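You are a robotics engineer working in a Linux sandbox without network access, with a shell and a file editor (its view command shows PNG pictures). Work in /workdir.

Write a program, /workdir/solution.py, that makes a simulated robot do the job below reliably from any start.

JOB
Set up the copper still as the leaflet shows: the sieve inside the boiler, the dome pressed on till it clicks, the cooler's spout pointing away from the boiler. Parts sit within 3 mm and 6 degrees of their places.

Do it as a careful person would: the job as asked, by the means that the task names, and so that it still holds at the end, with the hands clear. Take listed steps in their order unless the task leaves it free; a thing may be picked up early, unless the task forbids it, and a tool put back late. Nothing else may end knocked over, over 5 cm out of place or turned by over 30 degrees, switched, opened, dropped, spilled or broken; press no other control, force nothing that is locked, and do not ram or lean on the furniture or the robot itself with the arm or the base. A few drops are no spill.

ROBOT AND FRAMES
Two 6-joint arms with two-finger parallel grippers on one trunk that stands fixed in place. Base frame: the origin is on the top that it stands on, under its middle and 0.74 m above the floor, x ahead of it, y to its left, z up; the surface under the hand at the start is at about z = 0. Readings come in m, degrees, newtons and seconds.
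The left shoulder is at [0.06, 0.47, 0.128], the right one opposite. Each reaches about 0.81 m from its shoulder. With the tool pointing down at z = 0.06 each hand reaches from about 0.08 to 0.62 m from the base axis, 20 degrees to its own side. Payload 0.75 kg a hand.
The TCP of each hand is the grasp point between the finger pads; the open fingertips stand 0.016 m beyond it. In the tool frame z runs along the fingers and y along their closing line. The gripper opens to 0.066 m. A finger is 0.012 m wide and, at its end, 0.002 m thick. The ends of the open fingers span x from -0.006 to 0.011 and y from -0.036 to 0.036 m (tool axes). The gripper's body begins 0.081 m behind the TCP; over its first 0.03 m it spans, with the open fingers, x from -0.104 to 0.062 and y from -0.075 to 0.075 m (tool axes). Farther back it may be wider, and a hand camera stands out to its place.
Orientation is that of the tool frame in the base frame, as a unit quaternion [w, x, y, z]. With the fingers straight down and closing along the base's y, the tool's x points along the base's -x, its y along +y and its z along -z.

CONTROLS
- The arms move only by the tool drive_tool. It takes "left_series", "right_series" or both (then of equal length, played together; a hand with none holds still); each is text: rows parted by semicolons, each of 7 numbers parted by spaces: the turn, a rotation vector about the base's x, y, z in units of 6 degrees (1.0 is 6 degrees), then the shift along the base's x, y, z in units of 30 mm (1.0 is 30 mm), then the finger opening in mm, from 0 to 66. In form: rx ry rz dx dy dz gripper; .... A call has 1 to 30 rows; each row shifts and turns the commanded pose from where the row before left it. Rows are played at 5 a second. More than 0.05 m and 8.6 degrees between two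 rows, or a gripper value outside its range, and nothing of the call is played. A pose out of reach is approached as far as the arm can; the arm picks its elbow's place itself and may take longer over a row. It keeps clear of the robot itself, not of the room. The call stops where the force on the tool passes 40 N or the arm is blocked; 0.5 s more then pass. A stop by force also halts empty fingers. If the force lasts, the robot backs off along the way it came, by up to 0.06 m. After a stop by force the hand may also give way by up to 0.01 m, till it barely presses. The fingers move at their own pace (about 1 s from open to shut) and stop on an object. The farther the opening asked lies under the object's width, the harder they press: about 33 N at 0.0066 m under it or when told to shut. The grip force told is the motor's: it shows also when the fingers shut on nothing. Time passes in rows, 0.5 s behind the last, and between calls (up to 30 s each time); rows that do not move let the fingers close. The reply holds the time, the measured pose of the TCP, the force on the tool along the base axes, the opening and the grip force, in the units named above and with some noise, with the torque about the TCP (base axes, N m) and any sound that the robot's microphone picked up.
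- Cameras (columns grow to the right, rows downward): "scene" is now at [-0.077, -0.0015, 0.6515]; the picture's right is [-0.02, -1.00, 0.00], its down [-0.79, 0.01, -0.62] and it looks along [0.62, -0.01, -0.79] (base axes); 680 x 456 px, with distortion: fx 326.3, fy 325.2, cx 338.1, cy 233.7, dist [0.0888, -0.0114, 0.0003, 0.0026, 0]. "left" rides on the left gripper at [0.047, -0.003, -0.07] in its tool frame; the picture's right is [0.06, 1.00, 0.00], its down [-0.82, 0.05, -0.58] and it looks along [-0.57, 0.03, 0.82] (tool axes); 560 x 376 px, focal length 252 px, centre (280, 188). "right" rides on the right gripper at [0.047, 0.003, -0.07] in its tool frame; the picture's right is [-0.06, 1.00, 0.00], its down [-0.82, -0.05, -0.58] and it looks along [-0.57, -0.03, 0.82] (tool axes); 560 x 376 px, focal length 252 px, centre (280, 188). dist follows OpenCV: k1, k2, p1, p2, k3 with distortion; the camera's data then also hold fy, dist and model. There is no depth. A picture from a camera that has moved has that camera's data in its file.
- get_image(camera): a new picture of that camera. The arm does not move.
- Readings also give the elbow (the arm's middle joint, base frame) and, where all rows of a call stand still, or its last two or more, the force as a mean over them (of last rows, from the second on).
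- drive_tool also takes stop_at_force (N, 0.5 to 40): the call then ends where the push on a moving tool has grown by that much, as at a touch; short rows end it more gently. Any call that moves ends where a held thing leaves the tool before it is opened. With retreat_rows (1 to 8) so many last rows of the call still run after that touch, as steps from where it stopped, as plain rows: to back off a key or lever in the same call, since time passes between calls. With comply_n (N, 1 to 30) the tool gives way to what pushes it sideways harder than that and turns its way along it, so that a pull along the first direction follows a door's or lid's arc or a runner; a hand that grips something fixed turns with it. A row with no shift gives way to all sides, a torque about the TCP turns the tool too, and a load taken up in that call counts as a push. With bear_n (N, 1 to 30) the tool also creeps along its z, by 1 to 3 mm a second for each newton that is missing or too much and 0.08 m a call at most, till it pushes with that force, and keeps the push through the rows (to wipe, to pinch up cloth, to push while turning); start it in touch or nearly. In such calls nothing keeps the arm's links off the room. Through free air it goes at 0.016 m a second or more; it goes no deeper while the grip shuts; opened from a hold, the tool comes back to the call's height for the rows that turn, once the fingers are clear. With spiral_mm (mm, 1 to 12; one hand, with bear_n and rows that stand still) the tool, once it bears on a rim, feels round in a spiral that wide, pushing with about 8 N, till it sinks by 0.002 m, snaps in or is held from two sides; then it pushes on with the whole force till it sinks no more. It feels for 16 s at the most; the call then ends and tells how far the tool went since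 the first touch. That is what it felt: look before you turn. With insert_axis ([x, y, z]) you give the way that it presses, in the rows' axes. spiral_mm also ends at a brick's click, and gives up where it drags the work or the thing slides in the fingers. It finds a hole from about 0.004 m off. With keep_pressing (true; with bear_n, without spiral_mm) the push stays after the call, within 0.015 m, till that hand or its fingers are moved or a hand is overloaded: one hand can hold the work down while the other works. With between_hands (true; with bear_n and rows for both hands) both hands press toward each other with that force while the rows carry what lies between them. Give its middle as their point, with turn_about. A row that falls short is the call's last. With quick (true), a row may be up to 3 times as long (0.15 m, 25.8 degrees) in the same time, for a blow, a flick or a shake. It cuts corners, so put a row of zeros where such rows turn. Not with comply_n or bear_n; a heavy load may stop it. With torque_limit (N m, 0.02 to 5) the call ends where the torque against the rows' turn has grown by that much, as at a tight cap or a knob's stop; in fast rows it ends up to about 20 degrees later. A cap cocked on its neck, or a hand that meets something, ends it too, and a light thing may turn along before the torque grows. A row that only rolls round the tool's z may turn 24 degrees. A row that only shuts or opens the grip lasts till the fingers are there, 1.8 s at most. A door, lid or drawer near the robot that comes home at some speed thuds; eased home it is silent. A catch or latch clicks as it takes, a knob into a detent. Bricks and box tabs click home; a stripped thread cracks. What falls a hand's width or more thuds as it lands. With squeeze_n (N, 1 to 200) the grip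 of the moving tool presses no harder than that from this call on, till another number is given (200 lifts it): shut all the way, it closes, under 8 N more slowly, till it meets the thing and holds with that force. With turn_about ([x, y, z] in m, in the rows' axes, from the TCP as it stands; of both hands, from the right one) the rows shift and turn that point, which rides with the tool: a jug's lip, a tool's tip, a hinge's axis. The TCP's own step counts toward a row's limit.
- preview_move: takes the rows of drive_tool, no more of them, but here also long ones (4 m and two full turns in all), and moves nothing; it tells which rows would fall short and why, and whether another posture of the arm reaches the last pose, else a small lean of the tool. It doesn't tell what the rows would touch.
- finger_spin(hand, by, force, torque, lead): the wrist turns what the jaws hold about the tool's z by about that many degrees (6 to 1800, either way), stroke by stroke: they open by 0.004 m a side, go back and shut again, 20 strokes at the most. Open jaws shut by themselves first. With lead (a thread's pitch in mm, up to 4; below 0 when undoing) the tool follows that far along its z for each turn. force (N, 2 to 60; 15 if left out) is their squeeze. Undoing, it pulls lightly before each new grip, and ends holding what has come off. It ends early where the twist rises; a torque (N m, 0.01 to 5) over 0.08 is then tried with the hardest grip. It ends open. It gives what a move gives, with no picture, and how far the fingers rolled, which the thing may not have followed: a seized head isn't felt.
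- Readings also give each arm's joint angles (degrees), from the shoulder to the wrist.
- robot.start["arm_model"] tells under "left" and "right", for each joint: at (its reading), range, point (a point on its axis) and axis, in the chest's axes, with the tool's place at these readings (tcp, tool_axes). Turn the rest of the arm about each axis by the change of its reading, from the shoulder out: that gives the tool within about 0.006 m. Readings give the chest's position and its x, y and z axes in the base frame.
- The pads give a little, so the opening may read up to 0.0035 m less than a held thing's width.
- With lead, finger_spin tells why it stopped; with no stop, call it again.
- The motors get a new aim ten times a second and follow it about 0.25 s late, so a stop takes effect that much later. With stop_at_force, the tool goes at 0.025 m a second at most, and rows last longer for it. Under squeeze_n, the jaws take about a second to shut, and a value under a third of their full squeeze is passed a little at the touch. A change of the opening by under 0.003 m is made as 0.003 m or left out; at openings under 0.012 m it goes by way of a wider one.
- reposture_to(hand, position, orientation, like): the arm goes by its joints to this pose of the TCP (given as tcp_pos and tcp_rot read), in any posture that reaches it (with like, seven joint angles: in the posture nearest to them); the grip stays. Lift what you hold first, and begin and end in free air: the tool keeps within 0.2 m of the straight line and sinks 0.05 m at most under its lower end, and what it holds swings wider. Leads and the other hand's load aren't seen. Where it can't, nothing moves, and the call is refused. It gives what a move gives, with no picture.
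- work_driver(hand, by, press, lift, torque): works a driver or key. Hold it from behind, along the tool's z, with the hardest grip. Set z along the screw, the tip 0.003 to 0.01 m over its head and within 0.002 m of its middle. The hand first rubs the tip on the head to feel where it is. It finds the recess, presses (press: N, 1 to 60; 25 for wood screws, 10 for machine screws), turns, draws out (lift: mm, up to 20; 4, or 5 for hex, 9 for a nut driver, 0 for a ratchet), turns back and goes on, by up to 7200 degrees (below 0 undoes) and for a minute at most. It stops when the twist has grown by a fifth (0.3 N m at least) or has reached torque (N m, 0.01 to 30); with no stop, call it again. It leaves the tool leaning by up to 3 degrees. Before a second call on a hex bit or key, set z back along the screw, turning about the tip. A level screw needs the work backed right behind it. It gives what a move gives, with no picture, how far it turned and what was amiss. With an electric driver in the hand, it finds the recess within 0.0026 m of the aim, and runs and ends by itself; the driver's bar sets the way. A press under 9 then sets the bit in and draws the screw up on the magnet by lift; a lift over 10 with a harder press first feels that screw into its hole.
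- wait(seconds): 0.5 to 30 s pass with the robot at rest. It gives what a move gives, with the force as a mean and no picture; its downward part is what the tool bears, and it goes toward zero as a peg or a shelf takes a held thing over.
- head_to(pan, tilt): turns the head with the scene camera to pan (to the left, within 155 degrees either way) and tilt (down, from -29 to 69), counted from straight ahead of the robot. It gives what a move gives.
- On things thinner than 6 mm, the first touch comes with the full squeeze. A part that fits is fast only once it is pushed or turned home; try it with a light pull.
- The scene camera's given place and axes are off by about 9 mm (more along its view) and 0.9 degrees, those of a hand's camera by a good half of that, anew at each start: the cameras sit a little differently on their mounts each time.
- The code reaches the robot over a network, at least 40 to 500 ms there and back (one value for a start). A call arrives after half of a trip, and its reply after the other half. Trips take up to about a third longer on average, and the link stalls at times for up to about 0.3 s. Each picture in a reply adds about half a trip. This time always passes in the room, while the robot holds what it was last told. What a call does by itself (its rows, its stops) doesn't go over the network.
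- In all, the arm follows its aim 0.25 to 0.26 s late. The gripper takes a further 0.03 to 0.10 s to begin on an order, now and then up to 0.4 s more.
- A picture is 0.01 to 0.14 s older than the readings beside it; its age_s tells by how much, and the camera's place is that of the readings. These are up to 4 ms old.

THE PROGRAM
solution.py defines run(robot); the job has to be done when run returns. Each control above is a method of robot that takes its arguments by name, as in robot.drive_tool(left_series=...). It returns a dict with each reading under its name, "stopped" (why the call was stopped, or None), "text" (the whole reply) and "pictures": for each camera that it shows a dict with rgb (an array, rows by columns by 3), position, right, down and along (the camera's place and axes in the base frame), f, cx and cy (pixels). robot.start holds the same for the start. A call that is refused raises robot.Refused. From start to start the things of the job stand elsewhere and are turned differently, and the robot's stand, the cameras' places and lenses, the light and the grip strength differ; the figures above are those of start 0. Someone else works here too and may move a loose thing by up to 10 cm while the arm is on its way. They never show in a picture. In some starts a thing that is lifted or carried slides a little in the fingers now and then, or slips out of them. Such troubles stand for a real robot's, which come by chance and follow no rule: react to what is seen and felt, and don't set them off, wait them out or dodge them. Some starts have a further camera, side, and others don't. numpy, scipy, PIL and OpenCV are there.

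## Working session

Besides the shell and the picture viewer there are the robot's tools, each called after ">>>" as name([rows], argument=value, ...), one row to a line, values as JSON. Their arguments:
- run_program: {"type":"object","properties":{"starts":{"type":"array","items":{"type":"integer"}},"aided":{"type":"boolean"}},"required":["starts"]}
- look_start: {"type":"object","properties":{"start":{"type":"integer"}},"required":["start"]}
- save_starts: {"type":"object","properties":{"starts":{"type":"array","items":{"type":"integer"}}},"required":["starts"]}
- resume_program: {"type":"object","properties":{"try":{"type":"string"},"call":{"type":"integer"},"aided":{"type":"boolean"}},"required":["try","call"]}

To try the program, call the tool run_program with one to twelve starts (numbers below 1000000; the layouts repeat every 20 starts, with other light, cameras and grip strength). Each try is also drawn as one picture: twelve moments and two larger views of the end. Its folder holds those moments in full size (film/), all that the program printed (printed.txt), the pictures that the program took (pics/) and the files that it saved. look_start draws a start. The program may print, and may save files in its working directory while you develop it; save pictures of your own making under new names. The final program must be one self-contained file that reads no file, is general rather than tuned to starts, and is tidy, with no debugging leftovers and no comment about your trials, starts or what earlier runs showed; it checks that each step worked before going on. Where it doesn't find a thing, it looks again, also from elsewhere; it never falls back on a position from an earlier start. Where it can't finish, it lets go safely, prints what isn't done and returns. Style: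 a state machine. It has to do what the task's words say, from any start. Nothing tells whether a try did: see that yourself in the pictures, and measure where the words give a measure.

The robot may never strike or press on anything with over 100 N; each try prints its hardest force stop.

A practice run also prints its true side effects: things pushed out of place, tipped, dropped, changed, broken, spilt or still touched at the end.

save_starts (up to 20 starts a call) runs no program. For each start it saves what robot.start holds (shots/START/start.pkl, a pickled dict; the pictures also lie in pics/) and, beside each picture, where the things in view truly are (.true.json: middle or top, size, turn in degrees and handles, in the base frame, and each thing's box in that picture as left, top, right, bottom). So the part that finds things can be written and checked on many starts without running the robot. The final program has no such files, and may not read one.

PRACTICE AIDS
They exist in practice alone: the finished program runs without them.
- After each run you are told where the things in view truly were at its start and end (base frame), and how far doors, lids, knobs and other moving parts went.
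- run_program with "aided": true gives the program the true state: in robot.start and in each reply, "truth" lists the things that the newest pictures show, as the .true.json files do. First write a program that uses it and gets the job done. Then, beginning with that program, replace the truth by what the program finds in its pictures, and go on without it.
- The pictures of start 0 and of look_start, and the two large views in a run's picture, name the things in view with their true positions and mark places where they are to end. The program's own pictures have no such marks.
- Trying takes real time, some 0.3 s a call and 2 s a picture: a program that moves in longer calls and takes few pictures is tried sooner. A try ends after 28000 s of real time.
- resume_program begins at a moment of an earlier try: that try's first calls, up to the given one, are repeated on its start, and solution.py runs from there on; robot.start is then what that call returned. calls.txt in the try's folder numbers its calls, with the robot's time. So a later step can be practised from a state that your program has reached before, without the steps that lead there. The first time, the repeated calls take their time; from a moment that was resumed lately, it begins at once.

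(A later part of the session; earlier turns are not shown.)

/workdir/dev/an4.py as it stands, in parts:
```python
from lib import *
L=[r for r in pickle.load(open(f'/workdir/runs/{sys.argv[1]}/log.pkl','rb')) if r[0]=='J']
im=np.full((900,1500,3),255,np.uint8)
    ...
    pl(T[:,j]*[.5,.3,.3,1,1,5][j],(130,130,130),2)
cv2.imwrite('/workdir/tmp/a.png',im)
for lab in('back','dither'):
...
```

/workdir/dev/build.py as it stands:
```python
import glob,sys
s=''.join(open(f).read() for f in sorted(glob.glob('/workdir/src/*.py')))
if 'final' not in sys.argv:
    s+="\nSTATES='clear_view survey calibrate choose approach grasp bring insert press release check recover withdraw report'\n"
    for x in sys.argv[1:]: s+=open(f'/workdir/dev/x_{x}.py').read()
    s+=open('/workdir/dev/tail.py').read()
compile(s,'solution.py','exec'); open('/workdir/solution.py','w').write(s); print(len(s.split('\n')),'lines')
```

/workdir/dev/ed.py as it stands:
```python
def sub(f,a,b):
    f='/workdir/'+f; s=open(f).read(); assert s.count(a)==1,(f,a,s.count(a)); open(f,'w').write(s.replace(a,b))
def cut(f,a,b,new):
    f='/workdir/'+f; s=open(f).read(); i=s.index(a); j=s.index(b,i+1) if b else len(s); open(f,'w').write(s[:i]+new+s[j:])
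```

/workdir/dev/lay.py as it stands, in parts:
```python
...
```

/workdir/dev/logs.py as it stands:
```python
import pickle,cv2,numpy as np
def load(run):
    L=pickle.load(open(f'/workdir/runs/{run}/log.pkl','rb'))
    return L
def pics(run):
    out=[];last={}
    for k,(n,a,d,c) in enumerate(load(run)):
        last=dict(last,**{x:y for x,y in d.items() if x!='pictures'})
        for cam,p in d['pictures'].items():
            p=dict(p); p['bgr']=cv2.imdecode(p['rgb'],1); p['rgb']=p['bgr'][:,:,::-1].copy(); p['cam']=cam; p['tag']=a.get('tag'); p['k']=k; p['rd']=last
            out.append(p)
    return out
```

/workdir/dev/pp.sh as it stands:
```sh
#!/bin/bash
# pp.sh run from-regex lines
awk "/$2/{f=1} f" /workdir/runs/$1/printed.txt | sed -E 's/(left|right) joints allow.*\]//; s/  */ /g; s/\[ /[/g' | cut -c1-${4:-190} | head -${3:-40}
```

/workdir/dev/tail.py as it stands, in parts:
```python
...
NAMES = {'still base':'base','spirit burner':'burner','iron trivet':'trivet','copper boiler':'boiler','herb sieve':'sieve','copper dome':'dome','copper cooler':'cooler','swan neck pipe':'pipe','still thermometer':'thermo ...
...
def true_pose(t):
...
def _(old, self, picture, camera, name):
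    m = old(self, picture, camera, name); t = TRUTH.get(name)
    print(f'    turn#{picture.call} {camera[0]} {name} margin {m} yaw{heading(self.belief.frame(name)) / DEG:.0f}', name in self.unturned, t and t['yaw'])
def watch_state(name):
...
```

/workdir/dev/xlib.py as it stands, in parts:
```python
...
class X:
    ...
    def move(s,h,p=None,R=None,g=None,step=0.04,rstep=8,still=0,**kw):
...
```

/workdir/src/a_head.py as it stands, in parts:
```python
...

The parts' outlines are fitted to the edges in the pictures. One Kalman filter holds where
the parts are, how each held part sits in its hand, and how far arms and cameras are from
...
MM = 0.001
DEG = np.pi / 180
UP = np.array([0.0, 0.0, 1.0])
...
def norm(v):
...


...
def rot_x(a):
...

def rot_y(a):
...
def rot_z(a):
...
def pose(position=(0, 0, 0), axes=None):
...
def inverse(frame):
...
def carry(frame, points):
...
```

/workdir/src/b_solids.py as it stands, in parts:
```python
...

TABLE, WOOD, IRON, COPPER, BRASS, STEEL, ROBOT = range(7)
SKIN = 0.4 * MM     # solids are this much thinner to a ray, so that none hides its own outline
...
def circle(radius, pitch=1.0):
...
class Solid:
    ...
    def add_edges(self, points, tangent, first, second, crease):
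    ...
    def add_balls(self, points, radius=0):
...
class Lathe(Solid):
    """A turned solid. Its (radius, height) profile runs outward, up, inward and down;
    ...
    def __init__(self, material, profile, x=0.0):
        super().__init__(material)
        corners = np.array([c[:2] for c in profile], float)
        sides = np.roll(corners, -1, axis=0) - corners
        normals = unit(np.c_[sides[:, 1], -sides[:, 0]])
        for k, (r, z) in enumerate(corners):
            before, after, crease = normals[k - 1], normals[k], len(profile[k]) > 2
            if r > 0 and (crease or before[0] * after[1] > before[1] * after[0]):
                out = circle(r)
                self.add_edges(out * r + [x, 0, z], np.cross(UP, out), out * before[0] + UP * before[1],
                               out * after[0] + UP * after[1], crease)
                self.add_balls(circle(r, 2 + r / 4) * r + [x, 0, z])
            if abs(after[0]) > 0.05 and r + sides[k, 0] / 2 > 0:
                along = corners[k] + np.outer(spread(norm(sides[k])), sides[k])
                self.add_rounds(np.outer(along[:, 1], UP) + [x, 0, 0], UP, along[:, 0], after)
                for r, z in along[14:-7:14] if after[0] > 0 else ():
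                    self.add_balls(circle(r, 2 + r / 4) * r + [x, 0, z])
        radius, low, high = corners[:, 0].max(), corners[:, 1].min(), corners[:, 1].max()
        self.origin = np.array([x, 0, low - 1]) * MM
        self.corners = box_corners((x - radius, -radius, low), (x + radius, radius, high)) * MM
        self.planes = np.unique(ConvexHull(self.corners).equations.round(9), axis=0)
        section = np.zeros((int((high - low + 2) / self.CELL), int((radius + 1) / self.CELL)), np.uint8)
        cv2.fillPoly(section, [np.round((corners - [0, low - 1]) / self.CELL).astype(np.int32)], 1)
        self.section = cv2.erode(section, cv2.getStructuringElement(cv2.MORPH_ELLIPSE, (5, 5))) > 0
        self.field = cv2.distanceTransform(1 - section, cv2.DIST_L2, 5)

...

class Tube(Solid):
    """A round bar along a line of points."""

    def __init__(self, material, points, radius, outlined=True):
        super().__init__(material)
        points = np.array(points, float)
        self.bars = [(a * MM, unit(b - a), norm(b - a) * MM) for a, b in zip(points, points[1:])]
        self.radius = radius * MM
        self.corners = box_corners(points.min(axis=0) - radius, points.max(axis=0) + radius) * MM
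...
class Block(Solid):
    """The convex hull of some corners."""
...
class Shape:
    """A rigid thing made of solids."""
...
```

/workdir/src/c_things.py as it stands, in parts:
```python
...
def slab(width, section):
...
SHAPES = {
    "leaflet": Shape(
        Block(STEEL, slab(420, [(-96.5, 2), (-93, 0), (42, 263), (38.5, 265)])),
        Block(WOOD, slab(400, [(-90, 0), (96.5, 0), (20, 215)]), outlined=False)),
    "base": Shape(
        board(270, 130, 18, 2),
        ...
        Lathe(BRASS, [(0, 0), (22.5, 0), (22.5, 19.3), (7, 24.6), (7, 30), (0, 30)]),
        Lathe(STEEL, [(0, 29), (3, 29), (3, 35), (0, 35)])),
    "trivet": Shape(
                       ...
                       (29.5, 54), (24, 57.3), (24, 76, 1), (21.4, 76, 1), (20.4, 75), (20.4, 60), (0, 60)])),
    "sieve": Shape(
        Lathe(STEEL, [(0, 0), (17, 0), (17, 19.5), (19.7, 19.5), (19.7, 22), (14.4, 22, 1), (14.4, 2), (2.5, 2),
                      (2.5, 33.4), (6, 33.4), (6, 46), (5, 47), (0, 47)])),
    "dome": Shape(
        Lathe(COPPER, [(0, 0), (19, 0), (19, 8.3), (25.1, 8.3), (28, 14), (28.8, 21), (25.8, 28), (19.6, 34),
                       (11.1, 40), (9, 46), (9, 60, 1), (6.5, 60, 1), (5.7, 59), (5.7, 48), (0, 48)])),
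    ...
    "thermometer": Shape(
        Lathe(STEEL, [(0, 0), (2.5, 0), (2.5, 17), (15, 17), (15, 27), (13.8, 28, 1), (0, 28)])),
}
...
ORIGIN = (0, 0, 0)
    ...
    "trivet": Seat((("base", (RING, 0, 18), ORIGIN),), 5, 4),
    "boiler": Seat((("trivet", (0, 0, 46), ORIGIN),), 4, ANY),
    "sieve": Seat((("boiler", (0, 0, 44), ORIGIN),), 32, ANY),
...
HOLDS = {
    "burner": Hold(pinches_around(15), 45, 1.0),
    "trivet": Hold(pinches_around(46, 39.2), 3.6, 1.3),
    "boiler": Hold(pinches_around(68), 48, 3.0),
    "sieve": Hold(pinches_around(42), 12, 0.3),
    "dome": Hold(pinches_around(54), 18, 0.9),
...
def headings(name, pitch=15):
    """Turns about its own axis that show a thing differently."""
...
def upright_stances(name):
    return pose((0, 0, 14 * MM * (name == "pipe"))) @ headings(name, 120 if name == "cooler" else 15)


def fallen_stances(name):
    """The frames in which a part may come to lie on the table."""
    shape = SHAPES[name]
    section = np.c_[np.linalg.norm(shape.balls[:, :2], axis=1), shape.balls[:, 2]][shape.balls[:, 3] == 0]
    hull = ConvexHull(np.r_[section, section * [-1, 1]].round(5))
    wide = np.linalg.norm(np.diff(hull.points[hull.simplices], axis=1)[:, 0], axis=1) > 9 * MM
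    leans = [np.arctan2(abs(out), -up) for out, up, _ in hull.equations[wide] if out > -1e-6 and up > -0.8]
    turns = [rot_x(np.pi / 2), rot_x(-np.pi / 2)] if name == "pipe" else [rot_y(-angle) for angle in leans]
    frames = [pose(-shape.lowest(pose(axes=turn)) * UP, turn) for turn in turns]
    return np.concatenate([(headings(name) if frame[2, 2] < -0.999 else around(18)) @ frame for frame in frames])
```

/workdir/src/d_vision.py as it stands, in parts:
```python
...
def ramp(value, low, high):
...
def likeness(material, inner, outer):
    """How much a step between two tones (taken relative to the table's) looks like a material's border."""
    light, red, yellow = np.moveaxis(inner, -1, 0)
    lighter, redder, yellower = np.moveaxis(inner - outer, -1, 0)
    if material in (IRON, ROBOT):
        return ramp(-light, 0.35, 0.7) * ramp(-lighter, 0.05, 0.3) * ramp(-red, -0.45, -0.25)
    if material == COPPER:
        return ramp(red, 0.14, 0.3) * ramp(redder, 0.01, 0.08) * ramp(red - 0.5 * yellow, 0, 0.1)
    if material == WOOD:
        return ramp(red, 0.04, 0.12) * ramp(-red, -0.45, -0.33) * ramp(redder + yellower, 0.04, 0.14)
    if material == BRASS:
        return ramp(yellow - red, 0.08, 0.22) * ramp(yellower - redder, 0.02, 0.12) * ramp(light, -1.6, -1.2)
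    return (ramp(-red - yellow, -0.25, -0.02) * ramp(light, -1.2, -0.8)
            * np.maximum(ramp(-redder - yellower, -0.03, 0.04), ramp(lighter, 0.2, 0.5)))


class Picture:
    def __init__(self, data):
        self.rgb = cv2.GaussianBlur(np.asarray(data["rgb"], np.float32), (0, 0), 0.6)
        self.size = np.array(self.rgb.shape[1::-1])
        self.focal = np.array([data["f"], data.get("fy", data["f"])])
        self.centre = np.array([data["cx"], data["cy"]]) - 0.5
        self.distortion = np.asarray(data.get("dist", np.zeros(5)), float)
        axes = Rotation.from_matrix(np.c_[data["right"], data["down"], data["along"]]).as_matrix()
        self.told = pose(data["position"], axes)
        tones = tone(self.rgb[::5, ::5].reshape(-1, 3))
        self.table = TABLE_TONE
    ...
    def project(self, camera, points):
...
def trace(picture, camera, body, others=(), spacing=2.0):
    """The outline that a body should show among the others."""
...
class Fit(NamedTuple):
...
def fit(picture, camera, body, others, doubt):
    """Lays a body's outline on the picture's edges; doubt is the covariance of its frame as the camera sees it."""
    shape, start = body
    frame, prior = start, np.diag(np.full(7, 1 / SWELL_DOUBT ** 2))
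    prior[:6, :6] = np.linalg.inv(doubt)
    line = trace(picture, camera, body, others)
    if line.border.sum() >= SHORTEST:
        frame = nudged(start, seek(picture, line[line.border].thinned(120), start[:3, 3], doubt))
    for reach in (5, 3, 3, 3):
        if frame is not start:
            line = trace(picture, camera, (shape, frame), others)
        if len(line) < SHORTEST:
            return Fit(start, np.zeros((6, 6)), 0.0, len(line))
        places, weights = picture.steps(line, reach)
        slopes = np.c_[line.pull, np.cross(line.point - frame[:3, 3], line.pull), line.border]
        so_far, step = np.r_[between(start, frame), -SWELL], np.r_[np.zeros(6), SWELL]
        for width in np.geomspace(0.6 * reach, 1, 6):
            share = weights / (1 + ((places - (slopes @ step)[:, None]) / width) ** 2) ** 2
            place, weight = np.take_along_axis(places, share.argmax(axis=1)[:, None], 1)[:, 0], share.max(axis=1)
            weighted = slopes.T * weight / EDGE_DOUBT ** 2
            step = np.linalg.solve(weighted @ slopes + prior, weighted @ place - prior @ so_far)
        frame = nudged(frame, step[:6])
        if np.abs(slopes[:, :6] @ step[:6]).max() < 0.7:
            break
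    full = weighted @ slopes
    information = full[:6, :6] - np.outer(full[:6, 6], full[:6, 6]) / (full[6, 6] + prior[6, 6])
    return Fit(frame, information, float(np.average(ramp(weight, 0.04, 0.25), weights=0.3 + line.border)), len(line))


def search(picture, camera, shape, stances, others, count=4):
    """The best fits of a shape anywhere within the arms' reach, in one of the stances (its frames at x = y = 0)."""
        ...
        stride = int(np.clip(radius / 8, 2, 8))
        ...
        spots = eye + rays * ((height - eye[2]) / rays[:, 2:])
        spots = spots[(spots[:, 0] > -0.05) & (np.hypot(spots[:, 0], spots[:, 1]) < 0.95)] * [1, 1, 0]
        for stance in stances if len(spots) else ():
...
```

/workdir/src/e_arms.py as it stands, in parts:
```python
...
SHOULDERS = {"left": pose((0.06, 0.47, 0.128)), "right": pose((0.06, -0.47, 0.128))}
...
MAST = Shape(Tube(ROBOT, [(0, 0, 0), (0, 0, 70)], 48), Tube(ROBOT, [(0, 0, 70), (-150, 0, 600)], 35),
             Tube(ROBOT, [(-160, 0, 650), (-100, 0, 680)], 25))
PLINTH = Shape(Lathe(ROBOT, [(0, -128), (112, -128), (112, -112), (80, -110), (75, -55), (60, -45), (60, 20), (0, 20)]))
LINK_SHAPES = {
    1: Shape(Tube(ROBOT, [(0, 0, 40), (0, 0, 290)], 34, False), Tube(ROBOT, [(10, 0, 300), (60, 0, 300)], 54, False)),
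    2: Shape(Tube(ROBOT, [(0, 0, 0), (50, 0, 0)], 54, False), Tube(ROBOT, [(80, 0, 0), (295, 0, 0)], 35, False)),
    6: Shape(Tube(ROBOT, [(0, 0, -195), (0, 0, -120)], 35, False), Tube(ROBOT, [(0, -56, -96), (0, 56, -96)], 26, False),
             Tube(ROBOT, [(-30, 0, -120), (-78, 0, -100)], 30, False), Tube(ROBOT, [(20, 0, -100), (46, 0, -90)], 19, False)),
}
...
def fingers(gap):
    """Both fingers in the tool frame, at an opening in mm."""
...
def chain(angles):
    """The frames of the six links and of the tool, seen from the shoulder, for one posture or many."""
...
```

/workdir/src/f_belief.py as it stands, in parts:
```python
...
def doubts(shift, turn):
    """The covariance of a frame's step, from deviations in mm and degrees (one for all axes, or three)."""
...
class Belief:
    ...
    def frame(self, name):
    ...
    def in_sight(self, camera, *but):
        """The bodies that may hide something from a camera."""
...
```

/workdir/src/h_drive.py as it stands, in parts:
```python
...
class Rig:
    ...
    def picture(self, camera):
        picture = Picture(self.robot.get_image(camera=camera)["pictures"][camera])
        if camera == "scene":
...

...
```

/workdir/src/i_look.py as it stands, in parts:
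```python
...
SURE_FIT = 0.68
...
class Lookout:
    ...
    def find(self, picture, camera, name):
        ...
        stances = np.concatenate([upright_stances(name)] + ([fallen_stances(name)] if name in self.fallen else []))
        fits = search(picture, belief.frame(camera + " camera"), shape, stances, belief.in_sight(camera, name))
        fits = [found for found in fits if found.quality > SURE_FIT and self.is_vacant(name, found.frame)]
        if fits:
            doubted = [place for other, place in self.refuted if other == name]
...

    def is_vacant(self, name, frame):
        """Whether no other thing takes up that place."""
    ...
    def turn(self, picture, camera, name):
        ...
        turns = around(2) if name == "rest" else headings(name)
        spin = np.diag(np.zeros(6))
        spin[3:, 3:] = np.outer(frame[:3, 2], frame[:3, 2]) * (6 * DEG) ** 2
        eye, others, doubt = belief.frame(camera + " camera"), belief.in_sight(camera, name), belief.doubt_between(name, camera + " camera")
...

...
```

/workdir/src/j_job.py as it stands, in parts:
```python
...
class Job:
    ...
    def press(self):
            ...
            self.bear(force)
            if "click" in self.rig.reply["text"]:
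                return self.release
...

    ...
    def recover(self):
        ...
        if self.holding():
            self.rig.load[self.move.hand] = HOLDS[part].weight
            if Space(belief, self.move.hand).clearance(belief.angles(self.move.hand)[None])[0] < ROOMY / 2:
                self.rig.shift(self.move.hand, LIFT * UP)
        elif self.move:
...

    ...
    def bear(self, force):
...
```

```bash
cd /workdir/dev; export OMP_NUM_THREADS=1 OPENBLAS_NUM_THREADS=1; ls ../runs/011_start3/pics | head -5; cat mont.py; cat > rl.py <<'E'
from lib import *
from PIL import Image
class Run:
    def __init__(s,name):
        s.name=name; s.dir=glob.glob(f'/workdir/runs/{name}')[0]; s.L=pickle.load(open(s.dir+'/log.pkl','rb'))
        s.calls={r[1]:r for r in s.L if r[0]=='call'}; s.fits=[r for r in s.L if r[0]=='fit']
        files=sorted(glob.glob(s.dir+'/pics/*.png')+glob.glob(s.dir+'/pics/*.jpg'),key=lambda f:int(os.path.basename(f).split('_')[0])); files=[f for f in files if not os.path.basename(f).startswith('000')]
        s.file=dict(zip([n for n,r in s.calls.items() if r[3]=='get_image'],files))
    @functools.lru_cache(40)
    def pic(s,n):
        r=s.calls[n]; c=r[4]['camera']; assert c in s.file[n],(c,s.file[n])
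        raw=np.array(Image.open(s.file[n]).convert('RGB')); p=Picture({**r[5]['pictures'][c],'rgb':raw}); p.raw=raw; p.call=n; return p
    def truth(s,n,name):
        for k in range(n,0,-1):
            for t in s.calls[k][5].get('truth') or []:
                if NAMES.get(t['name'])==name: return t
    def others(s,r):
        _,n,st,camera,name,cam,f0,S,f,world,arms=r
        B=[(SHAPES[k],v) for k,v in world.items() if k!=name]+[(MAST,pose())]
        for h,(sh,q,g) in arms.items():
            F=sh@chain(q); b=[(x,F[l]) for l,x in LINK_SHAPES.items()]+[(fingers(round(g/MM,1)),F[6])]
            B+=b[-1:] if h==camera else b+[(PLINTH,SHOULDERS[h])]
        return B
    def crop(s,r,size=240,frame=None,draw=True,label='',zoom=1.15):
        _,n,st,camera,name,cam,f0,S,f,world,arms=r; p=s.pic(n); frame=f[0] if frame is None else frame; sh=SHAPES[name]
        m=carry(frame,sh.middle); c=p.project(cam,m); rad=max(12,zoom*sh.radius*p.focal[0]/norm(m-cam[:3,3])); k=size/2/rad
        im=cv2.warpAffine(p.raw[:,:,::-1].copy(),np.array([[k,0,size/2-k*c[0]],[0,k,size/2-k*c[1]]]),(size,size),flags=cv2.INTER_CUBIC)
        if draw:
            for u in trace(p,cam,(sh,frame),s.others(r)).pixel: cv2.circle(im,tuple(np.round((u-c)*k+size/2).astype(int)),0 if k<2.5 else 1,(0,255,0),-1)
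        cv2.putText(im,label or f'{n}{camera[0]} q{f[2]:.2f}',(2,12),0,.42,(0,0,255),1); return im
def sheet(ims,cols=6,out='/workdir/tmp/a.png'):
    ims=list(ims); ims+=[0*ims[0]]*(-len(ims)%cols)
    cv2.imwrite(out,np.vstack([np.hstack(ims[i:i+cols]) for i in range(0,len(ims),cols)]))
E
cat > t5.py <<'E'
from rl import *
R=Run('007_start0'); F=[r for r in R.fits if r[4]=='sieve' and r[8][3]>20]; F=list({r[1]:r for r in F}.values()); ims=[]
for r in [F[0],F[1],F[3],F[-5],F[-4],F[-1]]: ims+=[R.crop(r,draw=False),R.crop(r)]
R=Run('011_start3'); F=[r for r in R.fits if r[4]=='thermometer' and r[8][3]>20 and r[6][0,3]>.2]; F=list({r[1]:r for r in F}.values()); F.sort(key=lambda r:r[8][3])
for r in [F[0],F[len(F)//2],F[-8],F[-5],F[-3],F[-1]]: ims+=[R.crop(r,draw=False),R.crop(r)]
sheet(ims)
E
python t5.py
```

```text
000_left.json
000_left.png
000_right.json
000_right.png
000_scene.json
import sys, cv2, numpy as np
def mont(files, out, cols=2, scale=1.0, labels=None):
    ims=[cv2.imread(f) if isinstance(f,str) else f for f in files]
    ims=[cv2.resize(i,None,fx=scale,fy=scale,interpolation=cv2.INTER_CUBIC if scale>1 else cv2.INTER_AREA) for i in ims]
    h=max(i.shape[0] for i in ims); w=max(i.shape[1] for i in ims)
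    rows=(len(ims)+cols-1)//cols
    M=np.zeros((rows*h,cols*w,3),np.uint8)
    for k,i in enumerate(ims):
        i=i.copy()
        lab = labels[k] if labels else (files[k][-34:] if isinstance(files[k],str) else str(k))
        cv2.putText(i,lab,(3,12),0,0.4,(0,0,0),3);cv2.putText(i,lab,(3,12),0,0.4,(0,255,255),1)
        M[k//cols*h:k//cols*h+i.shape[0],k%cols*w:k%cols*w+i.shape[1]]=i
    cv2.imwrite(out,M)
if __name__=='__main__':
    mont(sys.argv[4:],sys.argv[1],int(sys.argv[2]),float(sys.argv[3]))
```

View /workdir/tmp/a.png

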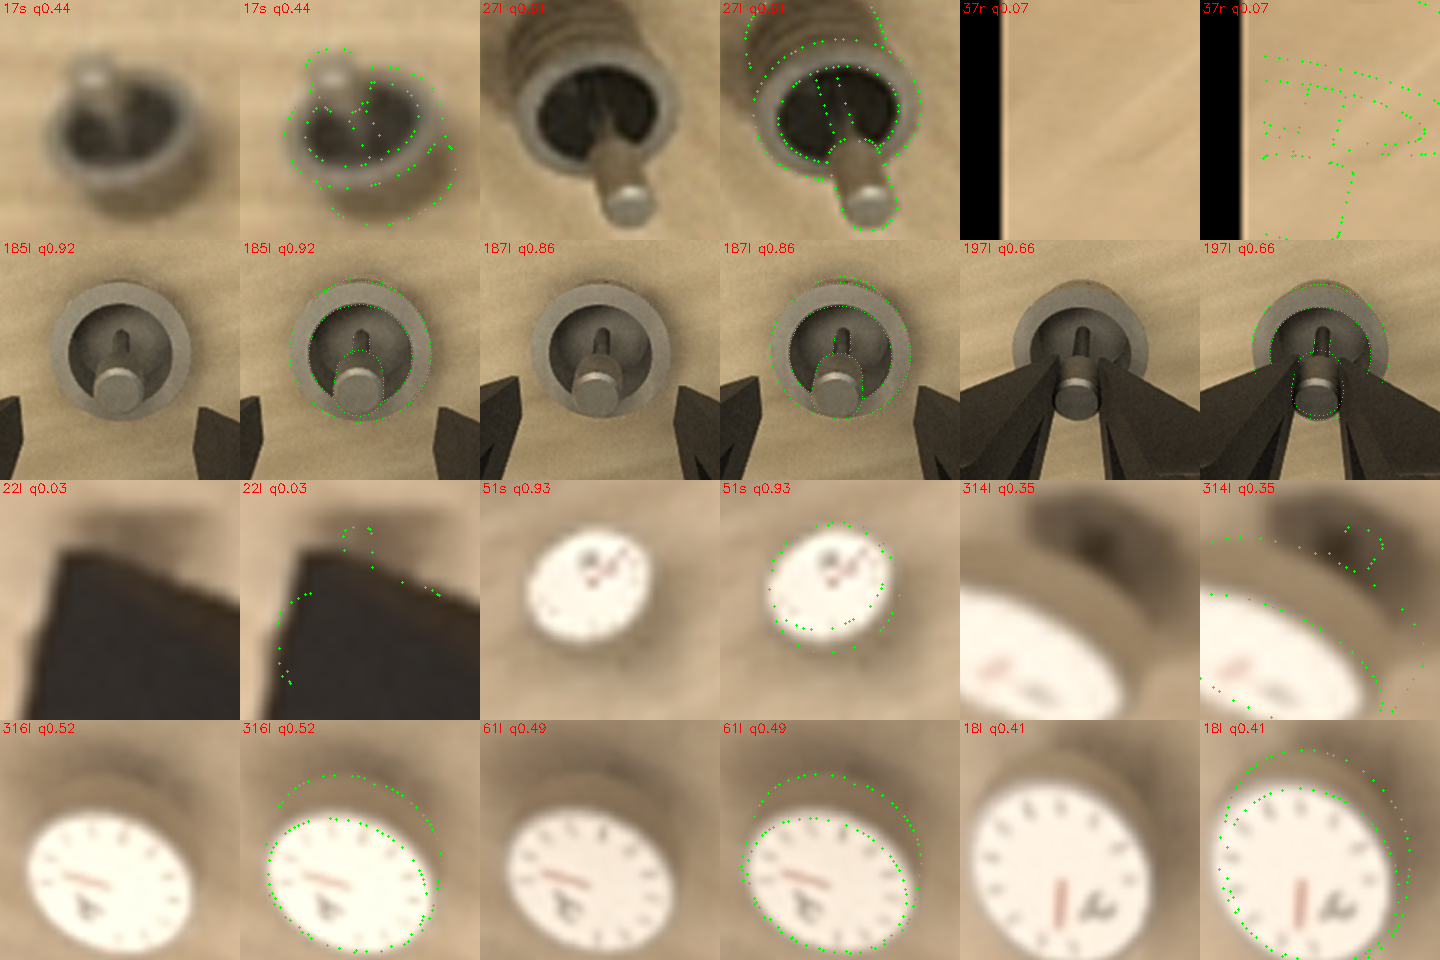

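```bash
cd /workdir/dev; export OMP_NUM_THREADS=1 OPENBLAS_NUM_THREADS=1; python - <<'E'
from ed import *
f='src/b_solids.py'
sub(f,"TABLE, WOOD, IRON, COPPER, BRASS, STEEL, ROBOT = range(7)","TABLE, WOOD, IRON, COPPER, BRASS, STEEL, WHITE, ROBOT = range(8)")
sub(f,"class Tube(Solid):",'''class Disc(Solid):
    """A round patch of colour that faces up and takes no room."""

    def __init__(self, material, radius, height):
        super().__init__(material)
        out = circle(radius)
        self.add_edges(out * radius + height * UP, np.cross(UP, out), UP, 1e-3 * out - UP, False)
        self.corners = self.edges[:1, :3]

    def hit(self, eye, rays):
        return np.full(len(rays), np.inf)

    def distance(self, points):
        return np.full(len(points), np.inf)


class Tube(Solid):''')
f='src/c_things.py'
sub(f,"Block(STEEL, slab(420","Block(WHITE, slab(420")
sub(f,"Lathe(STEEL, [(0, 29), (3, 29)","Lathe(WHITE, [(0, 29), (3, 29)")
cut(f,'    "sieve": Shape(','    "dome": Shape(','''    "sieve": Shape(
        Disc(IRON, 14.6, 22),
        Lathe(STEEL, [(0, 0), (17, 0), (17, 19.5), (19.7, 19.5), (19.7, 22), (14.6, 22, 0), (14.6, 2), (2.5, 2),
                      (2.5, 33.4), (6, 33.4), (6, 46), (5, 47), (0, 47)])),
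''')
sub(f,"""        Lathe(STEEL, [(0, 0), (2.5, 0), (2.5, 17), (15, 17), (15, 27), (13.8, 28, 1), (0, 28)])),""",
"""        Disc(WHITE, 14.2, 28),
        Lathe(STEEL, [(0, 0), (2.5, 0), (2.5, 18), (15, 18), (15, 28, 0), (0, 28)])),""")
f='src/b_solids.py'
sub(f,"""    a third entry marks a corner that shows as a line.\"\"\"""","""    a third entry marks a corner that always shows as a line (1), or never (0).\"\"\"""")
cut(f,"            before, after, crease = normals","            if abs(after[0]) > 0.05",'''            before, after, mark = normals[k - 1], normals[k], profile[k][2:]
            if r > 0 and (mark or before[0] * after[1] > before[1] * after[0]):
                self.add_balls(circle(r, 2 + r / 4) * r + [x, 0, z])
                if mark != (0,):
                    out = circle(r)
                    self.add_edges(out * r + [x, 0, z], np.cross(UP, out), out * before[0] + UP * before[1],
                                   out * after[0] + UP * after[1], bool(mark))
''')
f='src/d_vision.py'
cut(f,"    return (ramp(-red - yellow","\n\nclass Picture",'''    if material == WHITE:
        return ramp(-red - yellow, 0, 0.1) * ramp(light, -0.2, 0.05) * ramp(lighter, 0.05, 0.2)
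    return (ramp(-red, -0.16, -0.08) * ramp(-yellow, -0.25, -0.15) * ramp(light, -1.4, -1) * ramp(-light, -0.1, 0.05)
            * np.maximum(ramp(-redder - yellower, 0.01, 0.06), 0.7 * ramp(np.abs(lighter), 0.05, 0.15)))
''')
E
cat > t6.py <<'E'
from rl import *
R=Run(sys.argv[1]); ims=[]
for name in sys.argv[2:]:
  out=[]
  for n,r in {r[1]:r for r in R.fits if r[1]>45 or r[3]=='scene'}.items():
    if n>150: continue
    t=R.truth(n,name); cam=r[5]; world=r[9]
    if 'base' not in world: continue
    F=world['base']@inverse(true_pose(R.truth(n,'base')))@true_pose(t)
    rr=list(r); rr[4]=name; O=R.others(rr)
    f=fit(R.pic(n),cam,(SHAPES[name],F),O,doubts((4,4,1),.3))
    if f.length<20: continue
    S=search(R.pic(n),cam,SHAPES[name],upright_stances(name),O)
    good=[s.quality for s in S if norm(s.frame[:3,3]-F[:3,3])<.02]; bad=[s.quality for s in S if norm(s.frame[:3,3]-F[:3,3])>=.02]
    out.append(f'{n}{r[3][0]} {f.quality:.2f}x{f.length} s{max(good,default=0):.2f}/{max(bad,default=0):.2f}'); ims.append(R.crop(rr,180,f.frame,label=out[-1]))
  print(name,' | '.join(out))
sheet(ims[::max(1,len(ims)//24+1)],8)
E
python t6.py 011_start3 sieve thermometer
```

```text
sieve 10s 0.78x97 s0.84/0.77 | 12s 0.79x77 s0.76/0.62 | 14s 0.91x140 s0.92/0.41 | 16s 0.79x92 s0.81/0.43 | 46s 0.84x94 s0.83/0.44 | 47s 0.83x96 s0.83/0.51 | 49s 0.72x76 s0.77/0.56 | 51s 0.90x137 s0.91/0.39 | 53s 0.79x102 s0.77/0.37 | 59l 0.89x52 s0.88/0.33 | 66r 0.84x80 s0.00/0.81 | 94r 0.85x135 s0.00/0.30 | 97r 0.86x139 s0.00/0.10 | 100r 0.85x135 s0.00/0.19 | 112r 0.88x135 s0.00/0.18 | 118r 0.84x136 s0.00/0.67 | 123s 0.80x99 s0.80/0.49 | 125s 0.79x86 s0.78/0.64 | 127s 0.88x135 s0.91/0.43 | 129s 0.81x97 s0.79/0.50 | 135l 0.82x49 s0.00/0.40 | 142r 0.86x86 s0.00/0.85
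thermometer 10s 0.75x41 s0.71/0.67 | 12s 0.71x40 s0.69/0.43 | 14s 0.76x39 s0.77/0.76 | 16s 0.73x40 s0.72/0.50 | 46s 0.78x39 s0.70/0.54 | 47s 0.73x40 s0.67/0.58 | 49s 0.70x38 s0.70/0.41 | 51s 0.72x37 s0.73/0.65 | 53s 0.76x33 s0.73/0.53 | 59l 0.95x74 s0.98/0.35 | 61l 0.72x87 s0.71/0.23 | 68r 0.95x79 s0.95/0.50 | 70r 0.79x66 s0.78/0.42 | 73l 0.90x87 s0.89/0.51 | 75l 0.84x128 s0.84/0.00 | 77l 0.82x135 s0.83/0.00 | 86l 0.83x141 s0.84/0.29 | 88l 0.83x150 s0.82/0.30 | 90l 0.86x118 s0.87/0.00 | 95l 0.84x89 s0.86/0.00 | 98l 0.88x88 s0.91/0.00 | 101l 0.86x118 s0.87/0.00 | 113l 0.86x100 s0.85/0.00 | 119l 0.82x88 s0.87/0.00 | 123s 0.73x37 s0.71/0.65 | 125s 0.71x38 s0.69/0.53 | 127s 0.80x37 s0.74/0.66 | 129s 0.77x36 s0.80/0.59 | 135l 0.92x75 s0.90/0.49 | 137l 0.72x86 s0.70/0.00 | 144r 0.93x81 s0.94/0.47 | 146r 0.83x68 s0.76/0.50
```

View /workdir/tmp/a.png

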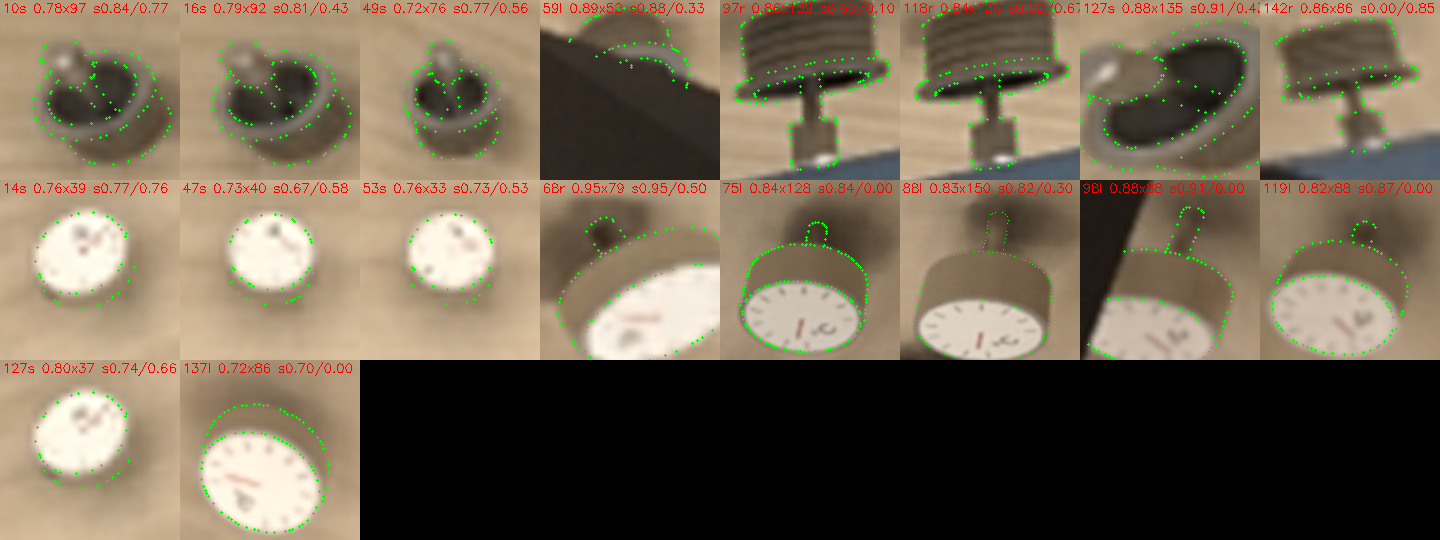

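```bash
cd /workdir/dev; export OMP_NUM_THREADS=1 OPENBLAS_NUM_THREADS=1; python - <<'E'
from ed import *
f='src/d_vision.py'
sub(f,"""    return Fit(frame, information, float(np.average(ramp(weight, 0.04, 0.25), weights=0.3 + line.border)), len(line))""",
"""    telling = 0.3 + line.border * np.where(line.material == STEEL, 0.3, 1)     # steel mirrors the table
    return Fit(frame, information, float(np.average(ramp(weight, 0.04, 0.25), weights=telling)), len(line))""")
sub(f,"spots[(spots[:, 0] > -0.05) &","spots[(spots[:, 0] > 0.03) &")
f='src/c_things.py'
sub(f,'''    return pose((0, 0, 14 * MM * (name == "pipe"))) @ headings(name, 120 if name == "cooler" else 15)
''','''    """The frames in which a thing stands ready; the pipe lies in its rest, and the leaflet faces the robot."""
    frames = pose((0, 0, 14 * MM * (name == "pipe"))) @ headings(name, 120 if name == "cooler" else 15)
    return frames[frames[:, 0, 1] > 0.6] if name == "leaflet" else frames
''')
f='src/i_look.py'
sub(f,"""        fits = search(picture, belief.frame(camera + " camera"), shape, stances, belief.in_sight(camera, name))
        fits = [found for found in fits if found.quality > SURE_FIT and self.is_vacant(name, found.frame)]
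""","""        eye = belief.frame(camera + " camera")
        fits = [found for found in search(picture, eye, shape, stances, belief.in_sight(camera, name))
                if found.quality > SURE_FIT and found.length > 0.5 * len(trace(picture, eye, (shape, found.frame)))
                and self.is_vacant(name, found.frame)]
""")
sub(f,"        spin = np.diag(np.zeros(6))\n","        spin = np.zeros((6, 6))\n")
sub('dev/tail.py',"margin {m} yaw","margin {m:.0f} yaw")
E
cd ..; cat > dev/sum.sh <<'E'
#!/bin/bash
# sum.sh RUNPREFIX [regex]
for d in /workdir/runs/$1*; do echo "--- $(basename $d)"; grep -E "${2:-Setback|DONE|Not in|Error}" $d/printed.txt | sed -E 's/(left|right) joints allow.*\]//; s/  */ /g; s/\[ /[/g' | cut -c1-${3:-170} | uniq -c | sed -E 's/^ *1 //; s/^ *//' | head -${4:-14}; done
E
chmod +x dev/sum.sh; python dev/build.py
```

```text
1956 lines
```

>>> run_program(starts=[3,2,4], aided=true)

```text
start 3: the program ran to its end; ended at 380 s after 165 calls; force stops 0; side effects: none; picture: runs/012_start3/film.png
truly, at the start (base frame, m): still base middle [0.367, 0.075, 0.035], turned -90.0 degrees; spirit burner middle [0.216, 0.09, 0.018], turned -14.0 degrees; iron trivet middle [0.174, 0.29, 0.025], turned -81.0 degrees; copper boiler middle [0.502, 0.105, 0.038], turned 7.0 degrees; herb sieve middle [0.376, 0.444, 0.024], turned -74.0 degrees; copper cooler middle [0.227, -0.362, 0.042], turned -59.0 degrees; swan neck pipe middle [0.41, -0.205, 0.065], turned -100.0 degrees; still thermometer middle [0.24, -0.009, 0.014], turned 73.0 degrees; copper dome middle [0.246, -0.117, 0.03], turned -14.0 degrees; pipe rest middle [0.41, -0.205, 0.037], turned -100.0 degrees; small wooden stand middle [0.319, -0.211, 0.014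], turned -90.0 degrees; leaflet middle [0.615, -0.184, 0.133], turned -87.0 degrees
truly, at the end (base frame, m): still base middle [0.38, 0.14, 0.035], turned -90.0 degrees; spirit burner middle [0.38, 0.21, 0.036], turned 65.0 degrees; iron trivet middle [0.171, 0.293, 0.025], turned -85.0 degrees; copper boiler middle [0.502, 0.105, 0.038], turned 7.0 degrees; herb sieve middle [0.376, 0.444, 0.024], turned -74.0 degrees; copper cooler middle [0.227, -0.362, 0.042], turned -59.0 degrees; swan neck pipe middle [0.41, -0.205, 0.065], turned -100.0 degrees; still thermometer middle [0.24, -0.009, 0.014], turned 73.0 degrees; copper dome middle [0.246, -0.117, 0.03], turned -14.0 degrees; small wooden stand middle [0.319, -0.211, 0.014], turned -90.0 degrees; pipe rest middle [0.41, -0.205, 0.037], turned -100.0 degrees

start 2: the program ran to its end; ended at 581 s after 317 calls; force stops 0; side effects: st dome is still touched; picture: runs/012_start2/film.png
truly, at the start (base frame, m): still base middle [0.367, 0.025, 0.035], turned -90.0 degrees; spirit burner middle [0.377, 0.217, 0.018], turned -39.0 degrees; iron trivet middle [0.447, 0.379, 0.025], turned -143.0 degrees; copper boiler middle [0.564, 0.128, 0.038], turned -78.0 degrees; herb sieve middle [0.325, 0.326, 0.024], turned -50.0 degrees; copper cooler middle [0.261, -0.392, 0.042], turned -105.0 degrees; swan neck pipe middle [0.475, -0.267, 0.065], turned -83.0 degrees; still thermometer middle [0.468, 0.025, 0.014], turned 160.0 degrees; copper dome middle [0.202, 0.024, 0.03], turned -104.0 degrees; small wooden stand middle [0.319, -0.261, 0.014], turned -90.0 degrees
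truly, at the end (base frame, m): still base middle [0.367, 0.025, 0.035], turned -90.0 degrees; spirit burner middle [0.367, 0.096, 0.036], turned -9.0 degrees; iron trivet middle [0.368, 0.095, 0.043], turned 179.0 degrees; copper boiler middle [0.369, 0.095, 0.101], turned -88.0 degrees; copper cooler middle [0.261, -0.392, 0.042], turned -105.0 degrees; swan neck pipe middle [0.475, -0.267, 0.065], turned -83.0 degrees; still thermometer middle [0.468, 0.025, 0.014], turned 160.0 degrees; copper dome middle [0.369, 0.095, 0.161], turned -72.0 degrees; small wooden stand middle [0.319, -0.261, 0.014], turned -90.0 degrees; pipe rest middle [0.475, -0.267, 0.037], turned -83.0 degrees; leaflet middle [0.647, -0.21, 0.133], turned -92.0 degrees

start 4: the program ran to its end; ended at 531 s after 314 calls; force stops 0; side effects: st dome is still touched; picture: runs/012_start4/film.png
truly, at the start (base frame, m): still base middle [0.382, 0.104, 0.035], turned -13.0 degrees; spirit burner middle [0.124, 0.051, 0.018], turned -3.0 degrees; iron trivet middle [0.34, 0.28, 0.025], turned -58.0 degrees; copper boiler middle [0.52, 0.268, 0.038], turned -85.0 degrees; herb sieve middle [0.154, 0.311, 0.024], turned 10.0 degrees; copper cooler middle [0.282, -0.43, 0.042], turned -105.0 degrees; swan neck pipe middle [0.36, -0.149, 0.065], turned -94.0 degrees; still thermometer middle [0.203, -0.399, 0.014], turned -165.0 degrees; copper dome middle [0.18, -0.069, 0.03], turned -55.0 degrees; pipe rest middle [0.36, -0.149, 0.037], turned -94.0 degrees; small wooden stand middle [0.269, -0.261, 0.014], turned -90.0 degrees; leaflet middle [0.559, -0.336, 0.133], turned -94.0 degrees
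truly, at the end (base frame, m): still base middle [0.382, 0.104, 0.035], turned -13.0 degrees; copper boiler middle [0.315, 0.12, 0.101], turned -135.0 degrees; copper cooler middle [0.282, -0.43, 0.042], turned -105.0 degrees; swan neck pipe middle [0.36, -0.149, 0.065], turned -94.0 degrees; still thermometer middle [0.203, -0.399, 0.014], turned -165.0 degrees; copper dome middle [0.315, 0.12, 0.161], turned -33.0 degrees; pipe rest middle [0.36, -0.149, 0.037], turned -94.0 degrees; small wooden stand middle [0.269, -0.261, 0.014], turned -90.0 degrees
```

```bash
cd /workdir; dev/sum.sh 012
```

```text
--- 012_start2
Setback: the dome did not click
11 Setback: row 1 steps farther than a row can; nothing moved
Not in place: dome, cooler, pipe, thermometer.
DONE ['burner', 'trivet', 'boiler', 'sieve'] {'dome': 12} cpu54
--- 012_start3
Setback: the base is not where it was
Setback: the left arm was stopped: stopped in row 11 (left hand): the held thing left the tool; the commanded pose is now the measured one
8 Setback: neither hand can bring the trivet to its place
Not in place: trivet, boiler, sieve, dome, cooler, pipe, thermometer.
DONE ['burner'] {'burner': 1, 'trivet': 9} cpu66
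--- 012_start4
Setback: the dome did not click
11 Setback: row 1 steps farther than a row can; nothing moved
Not in place: dome, cooler, pipe, thermometer.
DONE ['burner', 'trivet', 'boiler', 'sieve'] {'dome': 12} cpu49
```

```bash
cd /workdir; dev/pp.sh 012_start2 '== insert dome' 32 175; echo; dev/pp.sh 012_start4 '== press dome' 8 175; echo; dev/pp.sh 012_start3 '== grasp trivet' 18 150
```

```text
== insert dome #290 cpu53 
 #291 t558 l n5 go[-0.24 -0.3 -1.98] miss[0.04 -0.19 -1.82] F[-1.6, 0.3, -1.4] gap16.2/33.3 off[0.14 0.05 -10.79] tw0.0 lean0.2 
 #292 t560 l n5 go[0.07 0.03 -2. ] miss[-0.08 1.28 -1.71] F[0.1, -0.6, 0.0] gap16.2/33.1 off[0.41 -1.6 -7.07] tw0.0 lean0.4 
 #293 t562 l n5 go[0.05 -0.2 -1.96] miss[0.65 -0.51 -0.33] F[1.1, -2.2, 0.5] gap16.2/33.0 off[-0.39 -0.61 -4.79] tw0.0 lean0.2 
 #294 t563 l n5 go[-0. -0. -2.] miss[0.1 0.11 -0.91] F[1.9, -2.2, -0.1] gap16.2/33.3 off[-0.54 -0.73 -1.89] tw0.0 lean0.2 
 #295 t565 l n5 go[-0. -0. -2.] miss[-0.19 -0.1 1.3 ] F[0.8, -2.8, 3.0] gap16.2/33.5 off[-0.37 -0.64 -1.18] tw0.0 lean0.2 
 #296 t567 l n5 go[-0. -0. -2.] miss[-0.01 -0.28 1.8 ] F[1.1, -2.7, 5.5] gap16.2/33.0 off[-0.4 -0.17 -0.99] tw0.0 lean0.2 
 #297 t568 l n5 go[-0. -0. -2.] miss[0.1 -0.11 2. ] F[-1.2, 1.0, 5.9] gap16.2/33.2 off[-0.54 -0.02 -0.99] tw0.0 lean0.2 
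 #298 t570 l n3 go[0. 0. 0.] miss[-0.29 0.01 -0. ] F[1.2, -1.5, 9.1] gap16.2/33.3 off[-0.6 0.07 -1.01] tw0.0 lean0.5 
 fit#299 r boiler q0.86x165 d[-0.23 0.25 0.06 0.04 -0.02 0.13] m2.7
 fit#299 r dome q0.92x139 d[-0.27 0.17 0.06 1.53 -1.23 -0.49] m2.0
 fit#300 l base q0.98x259 d[-0.06 -0.06 -0.04 0.05 0.14 0.06] m1.5
 fit#300 l boiler q0.95x106 d[0.16 -0. -0.02 0.01 -0.01 0.16] m1.1
 fit#300 l dome q0.78x259 d[0.01 0.14 -0.03 -1.1 1.47 -2.99] m4.7
 est dome [369.95 91.14 131.29] lean0.5 in base [-70.14 2.04 132.36 0.54 -0.12 116.24] truth ([0.369, 0.095, 0.162], [0.132, 0.192], 0, -72.0)
 in hand [0.9 0.08 -1.08 -0.64 1.12 -1.41]
== press dome #300 cpu54 
 #301 t572 l n3 go[0. 0. 0.] miss[-0.19 0.18 -0.09] F[1.3, -2.0, 13.4] gap16.2/32.9 off[-0.38 -0.14 -0.71] tw0.0 lean0.7 
 #302 t574 l n3 go[0. 0. 0.] miss[-0.5 0.41 -0.11] F[2.2, -2.2, 17.5] gap16.2/32.7 off[-0.2 -0.26 -0.62] tw0.0 lean1.0 
 #303 t575 l n3 go[0. 0. 0.] miss[0.11 -0. -1.09] F[2.3, -3.1, 21.8] gap16.2/33.1 off[-0.76 -0.05 0.44] tw0.0 lean1.4 heard: snap
 #304 t576 l n3 go[0. 0. 0.] miss[-0.01 -0.01 -0.1 ] F[3.4, -2.6, 27.8] gap16.2/32.7 off[-0.99 0.13 0.51] tw0.0 lean1.7 
 #305 t578 l n3 go[0. 0. 0.] miss[-0.3 0.22 -1.41] F[3.2, -3.8, 32.4] gap16.2/32.8 off[-0.97 0.18 1.89] tw0.0 lean2.0 
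 #306 t579 l n3 go[0. 0. 0.] miss[0. -0.01 -0.19] F[2.7, -3.0, 38.4] gap16.2/32.7 off[-1.09 0.32 2.06] tw0.0 lean2.1 
 est dome [370.73 90.71 128.44] lean2.1 in base [-69.71 2.82 129.51 0.38 -2.37 116.39] truth ([0.369, 0.095, 0.161], [0.131, 0.191], 0, -72.0)
 in hand [0.9 0.08 -1.08 -0.64 1.12 -1.41]
Setback: the dome did not click
== recover dome #306 cpu54 
 #306 t579 l n12 go[0.01 0.05 35. ] miss[-0.01 -0.05 -35. ] F[2.7, -3.0, 38.4] gap16.2/32.7 
Setback: row 1 steps farther than a row can; nothing moved
== recover dome #306 cpu54 
 #306 t579 l n12 go[0.01 0.05 35. ] miss[-0.01 -0.05 -35. ] F[2.7, -3.0, 38.4] gap16.2/32.7 
Setback: row 1 steps farther than a row can; nothing moved

== press dome #297 cpu48 
 #298 t524 l n3 go[0. 0. 0.] miss[-0. 0.1 -0.01] F[1.8, -2.2, 13.1] gap16.3/30.0 off[-0.27 0.33 -1.12] tw0.0 lean0.0 
 #299 t525 l n3 go[0. 0. 0.] miss[-0.3 0.31 -0.1 ] F[1.8, -1.8, 16.2] gap16.3/29.5 off[-0.2 0.12 -0.99] tw0.0 lean0.2 
 #300 t526 l n3 go[0. 0. 0.] miss[-0.1 -0.18 -0.89] F[2.8, -4.2, 21.7] gap16.3/29.9 off[-0.27 0.44 -0.09] tw0.0 lean0.4 heard: snap
 #301 t528 l n3 go[0. 0. 0.] miss[-0.01 -0.09 -0.12] F[2.7, -3.0, 27.2] gap16.3/29.6 off[-0.41 0.45 0.05] tw0.0 lean0.5 
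 #302 t529 l n3 go[0. 0. 0.] miss[0.01 -0. 0.01] F[1.6, -3.1, 30.1] gap16.3/30.2 off[-0.43 0.48 0.04] tw0.0 lean0.6 
 #303 t530 l n3 go[0. 0. 0.] miss[-0. -0.09 -0.21] F[3.7, -5.9, 36.0] gap16.3/29.7 off[-0.46 0.61 0.25] tw0.0 lean0.6 
 est dome [312.92 116.81 131.95] lean0.6 in base [-68.44 0.55 130.99 -0.24 -0.27 31.25] truth ([0.315, 0.12, 0.161], [0.131, 0.191], 0, -33.0)

== grasp trivet #114 cpu40 
 #115 t260 l n2 go[0. 0. 0.] miss[0.4 0.5 -0.19] F[1.6, -0.6, 3.7] gap2.6/29.4 
 fit#116 l trivet q0.80x597 d[0.54 2.49 -0.02 -0.03 0.06 -0.03] m2.5
 #117 t263 l n12 go[-0.45 -0.77 34.76] miss[0.97 -0.53 -1.46] F[0.5, 0.6, -2.5] gap0.0/24.3 stopped in row 11 (left hand): the held thing left the too
 est trivet [177.64 294.34 32.72] lean0.6 in base [-152.27 -203.34 33.71 0.05 -0.42 98.59] truth ([0.171, 0.293, 0.025], [0.0, 0.05], 0, -85.0)
 in hand [0.98 0.6 0.2 -0.33 -0.43 -0.31]
Setback: the left arm was stopped: stopped in row 11 (left hand): the held thing left the tool; the commanded pose is now the measured one
== recover trivet #117 cpu40 
 #118 t264 l n2 go[0. 0. 0.] miss[-0.12 0.59 0.61] F[0.2, 0.0, 0.5] gap27.9/0.1 
 #119 t267 l n11 go[-0.43 -0.77 29.84] miss[1.91 -1.74 3.93] F[-0.2, 0.5, -2.8] gap27.9/0.0 
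 #120 t270 l n11 go[-2.19 0.79 55.89] miss[1.8 -2.3 4.53] F[0.2, 0.0, -1.4] gap27.9/0.1 
== survey trivet #120 cpu41 
 #121 t274 l n18 go[93.69 191.61 147.55] miss[1.23 -2.48 4.83] F[0.3, -0.3, -1.8] gap27.9/0.0 
 find#122 s trivet [174. 297. 48.] yaw-175 lean180 ([0.171, 0.293, 0.025], -85.0, 0) 18.0s
 turn#122 s trivet margin 23 yaw95 True -85.0
 #123 t296 l n14 go[-150.01 -164.24 -126.29] miss[1.21 -2.08 5.1 ] F[2.1, -1.6, 1.9] gap66.0/0.0 
 turn#124 l trivet margin 29 yaw95 False -85.0
 #125 t300 l n14 go[147.57 168.8 116.36] miss[4.62 -2.31 3.05] F[-1.5, 0.1, -3.1] gap66.0/0.1 
```

```bash
cd /workdir/dev; python - <<'E'
from ed import *
f='src/j_job.py'
sub(f,'''if "click" in self.rig.reply["text"]:''','''if any(sound in self.rig.reply["text"] for sound in ("snap", "click")):''')
sub(f,'''            self.rig.load[self.move.hand] = HOLDS[part].weight
            if Space''','''            self.rig.load[self.move.hand] = HOLDS[part].weight
            self.bear(0)
            if Space''')
f='src/c_things.py'
sub(f,'(("trivet", (0, 0, 46), ORIGIN),), 4','(("trivet", (0, 0, 45), ORIGIN),), 5')
sub(f,'''    turns = [rot_x(np.pi / 2), rot_x(-np.pi / 2)] if name == "pipe" else [rot_y(-angle) for angle in leans]
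''','''    turns = {"pipe": [rot_x(np.pi / 2), rot_x(-np.pi / 2)],
             "trivet": [rot_y(-np.pi / 2) @ rot_z(angle * DEG) for angle in (0, 30, 60)]}.get(name, [rot_y(-angle) for angle in leans])
''')
E
cd ..; python dev/build.py
```

```text
1958 lines
```

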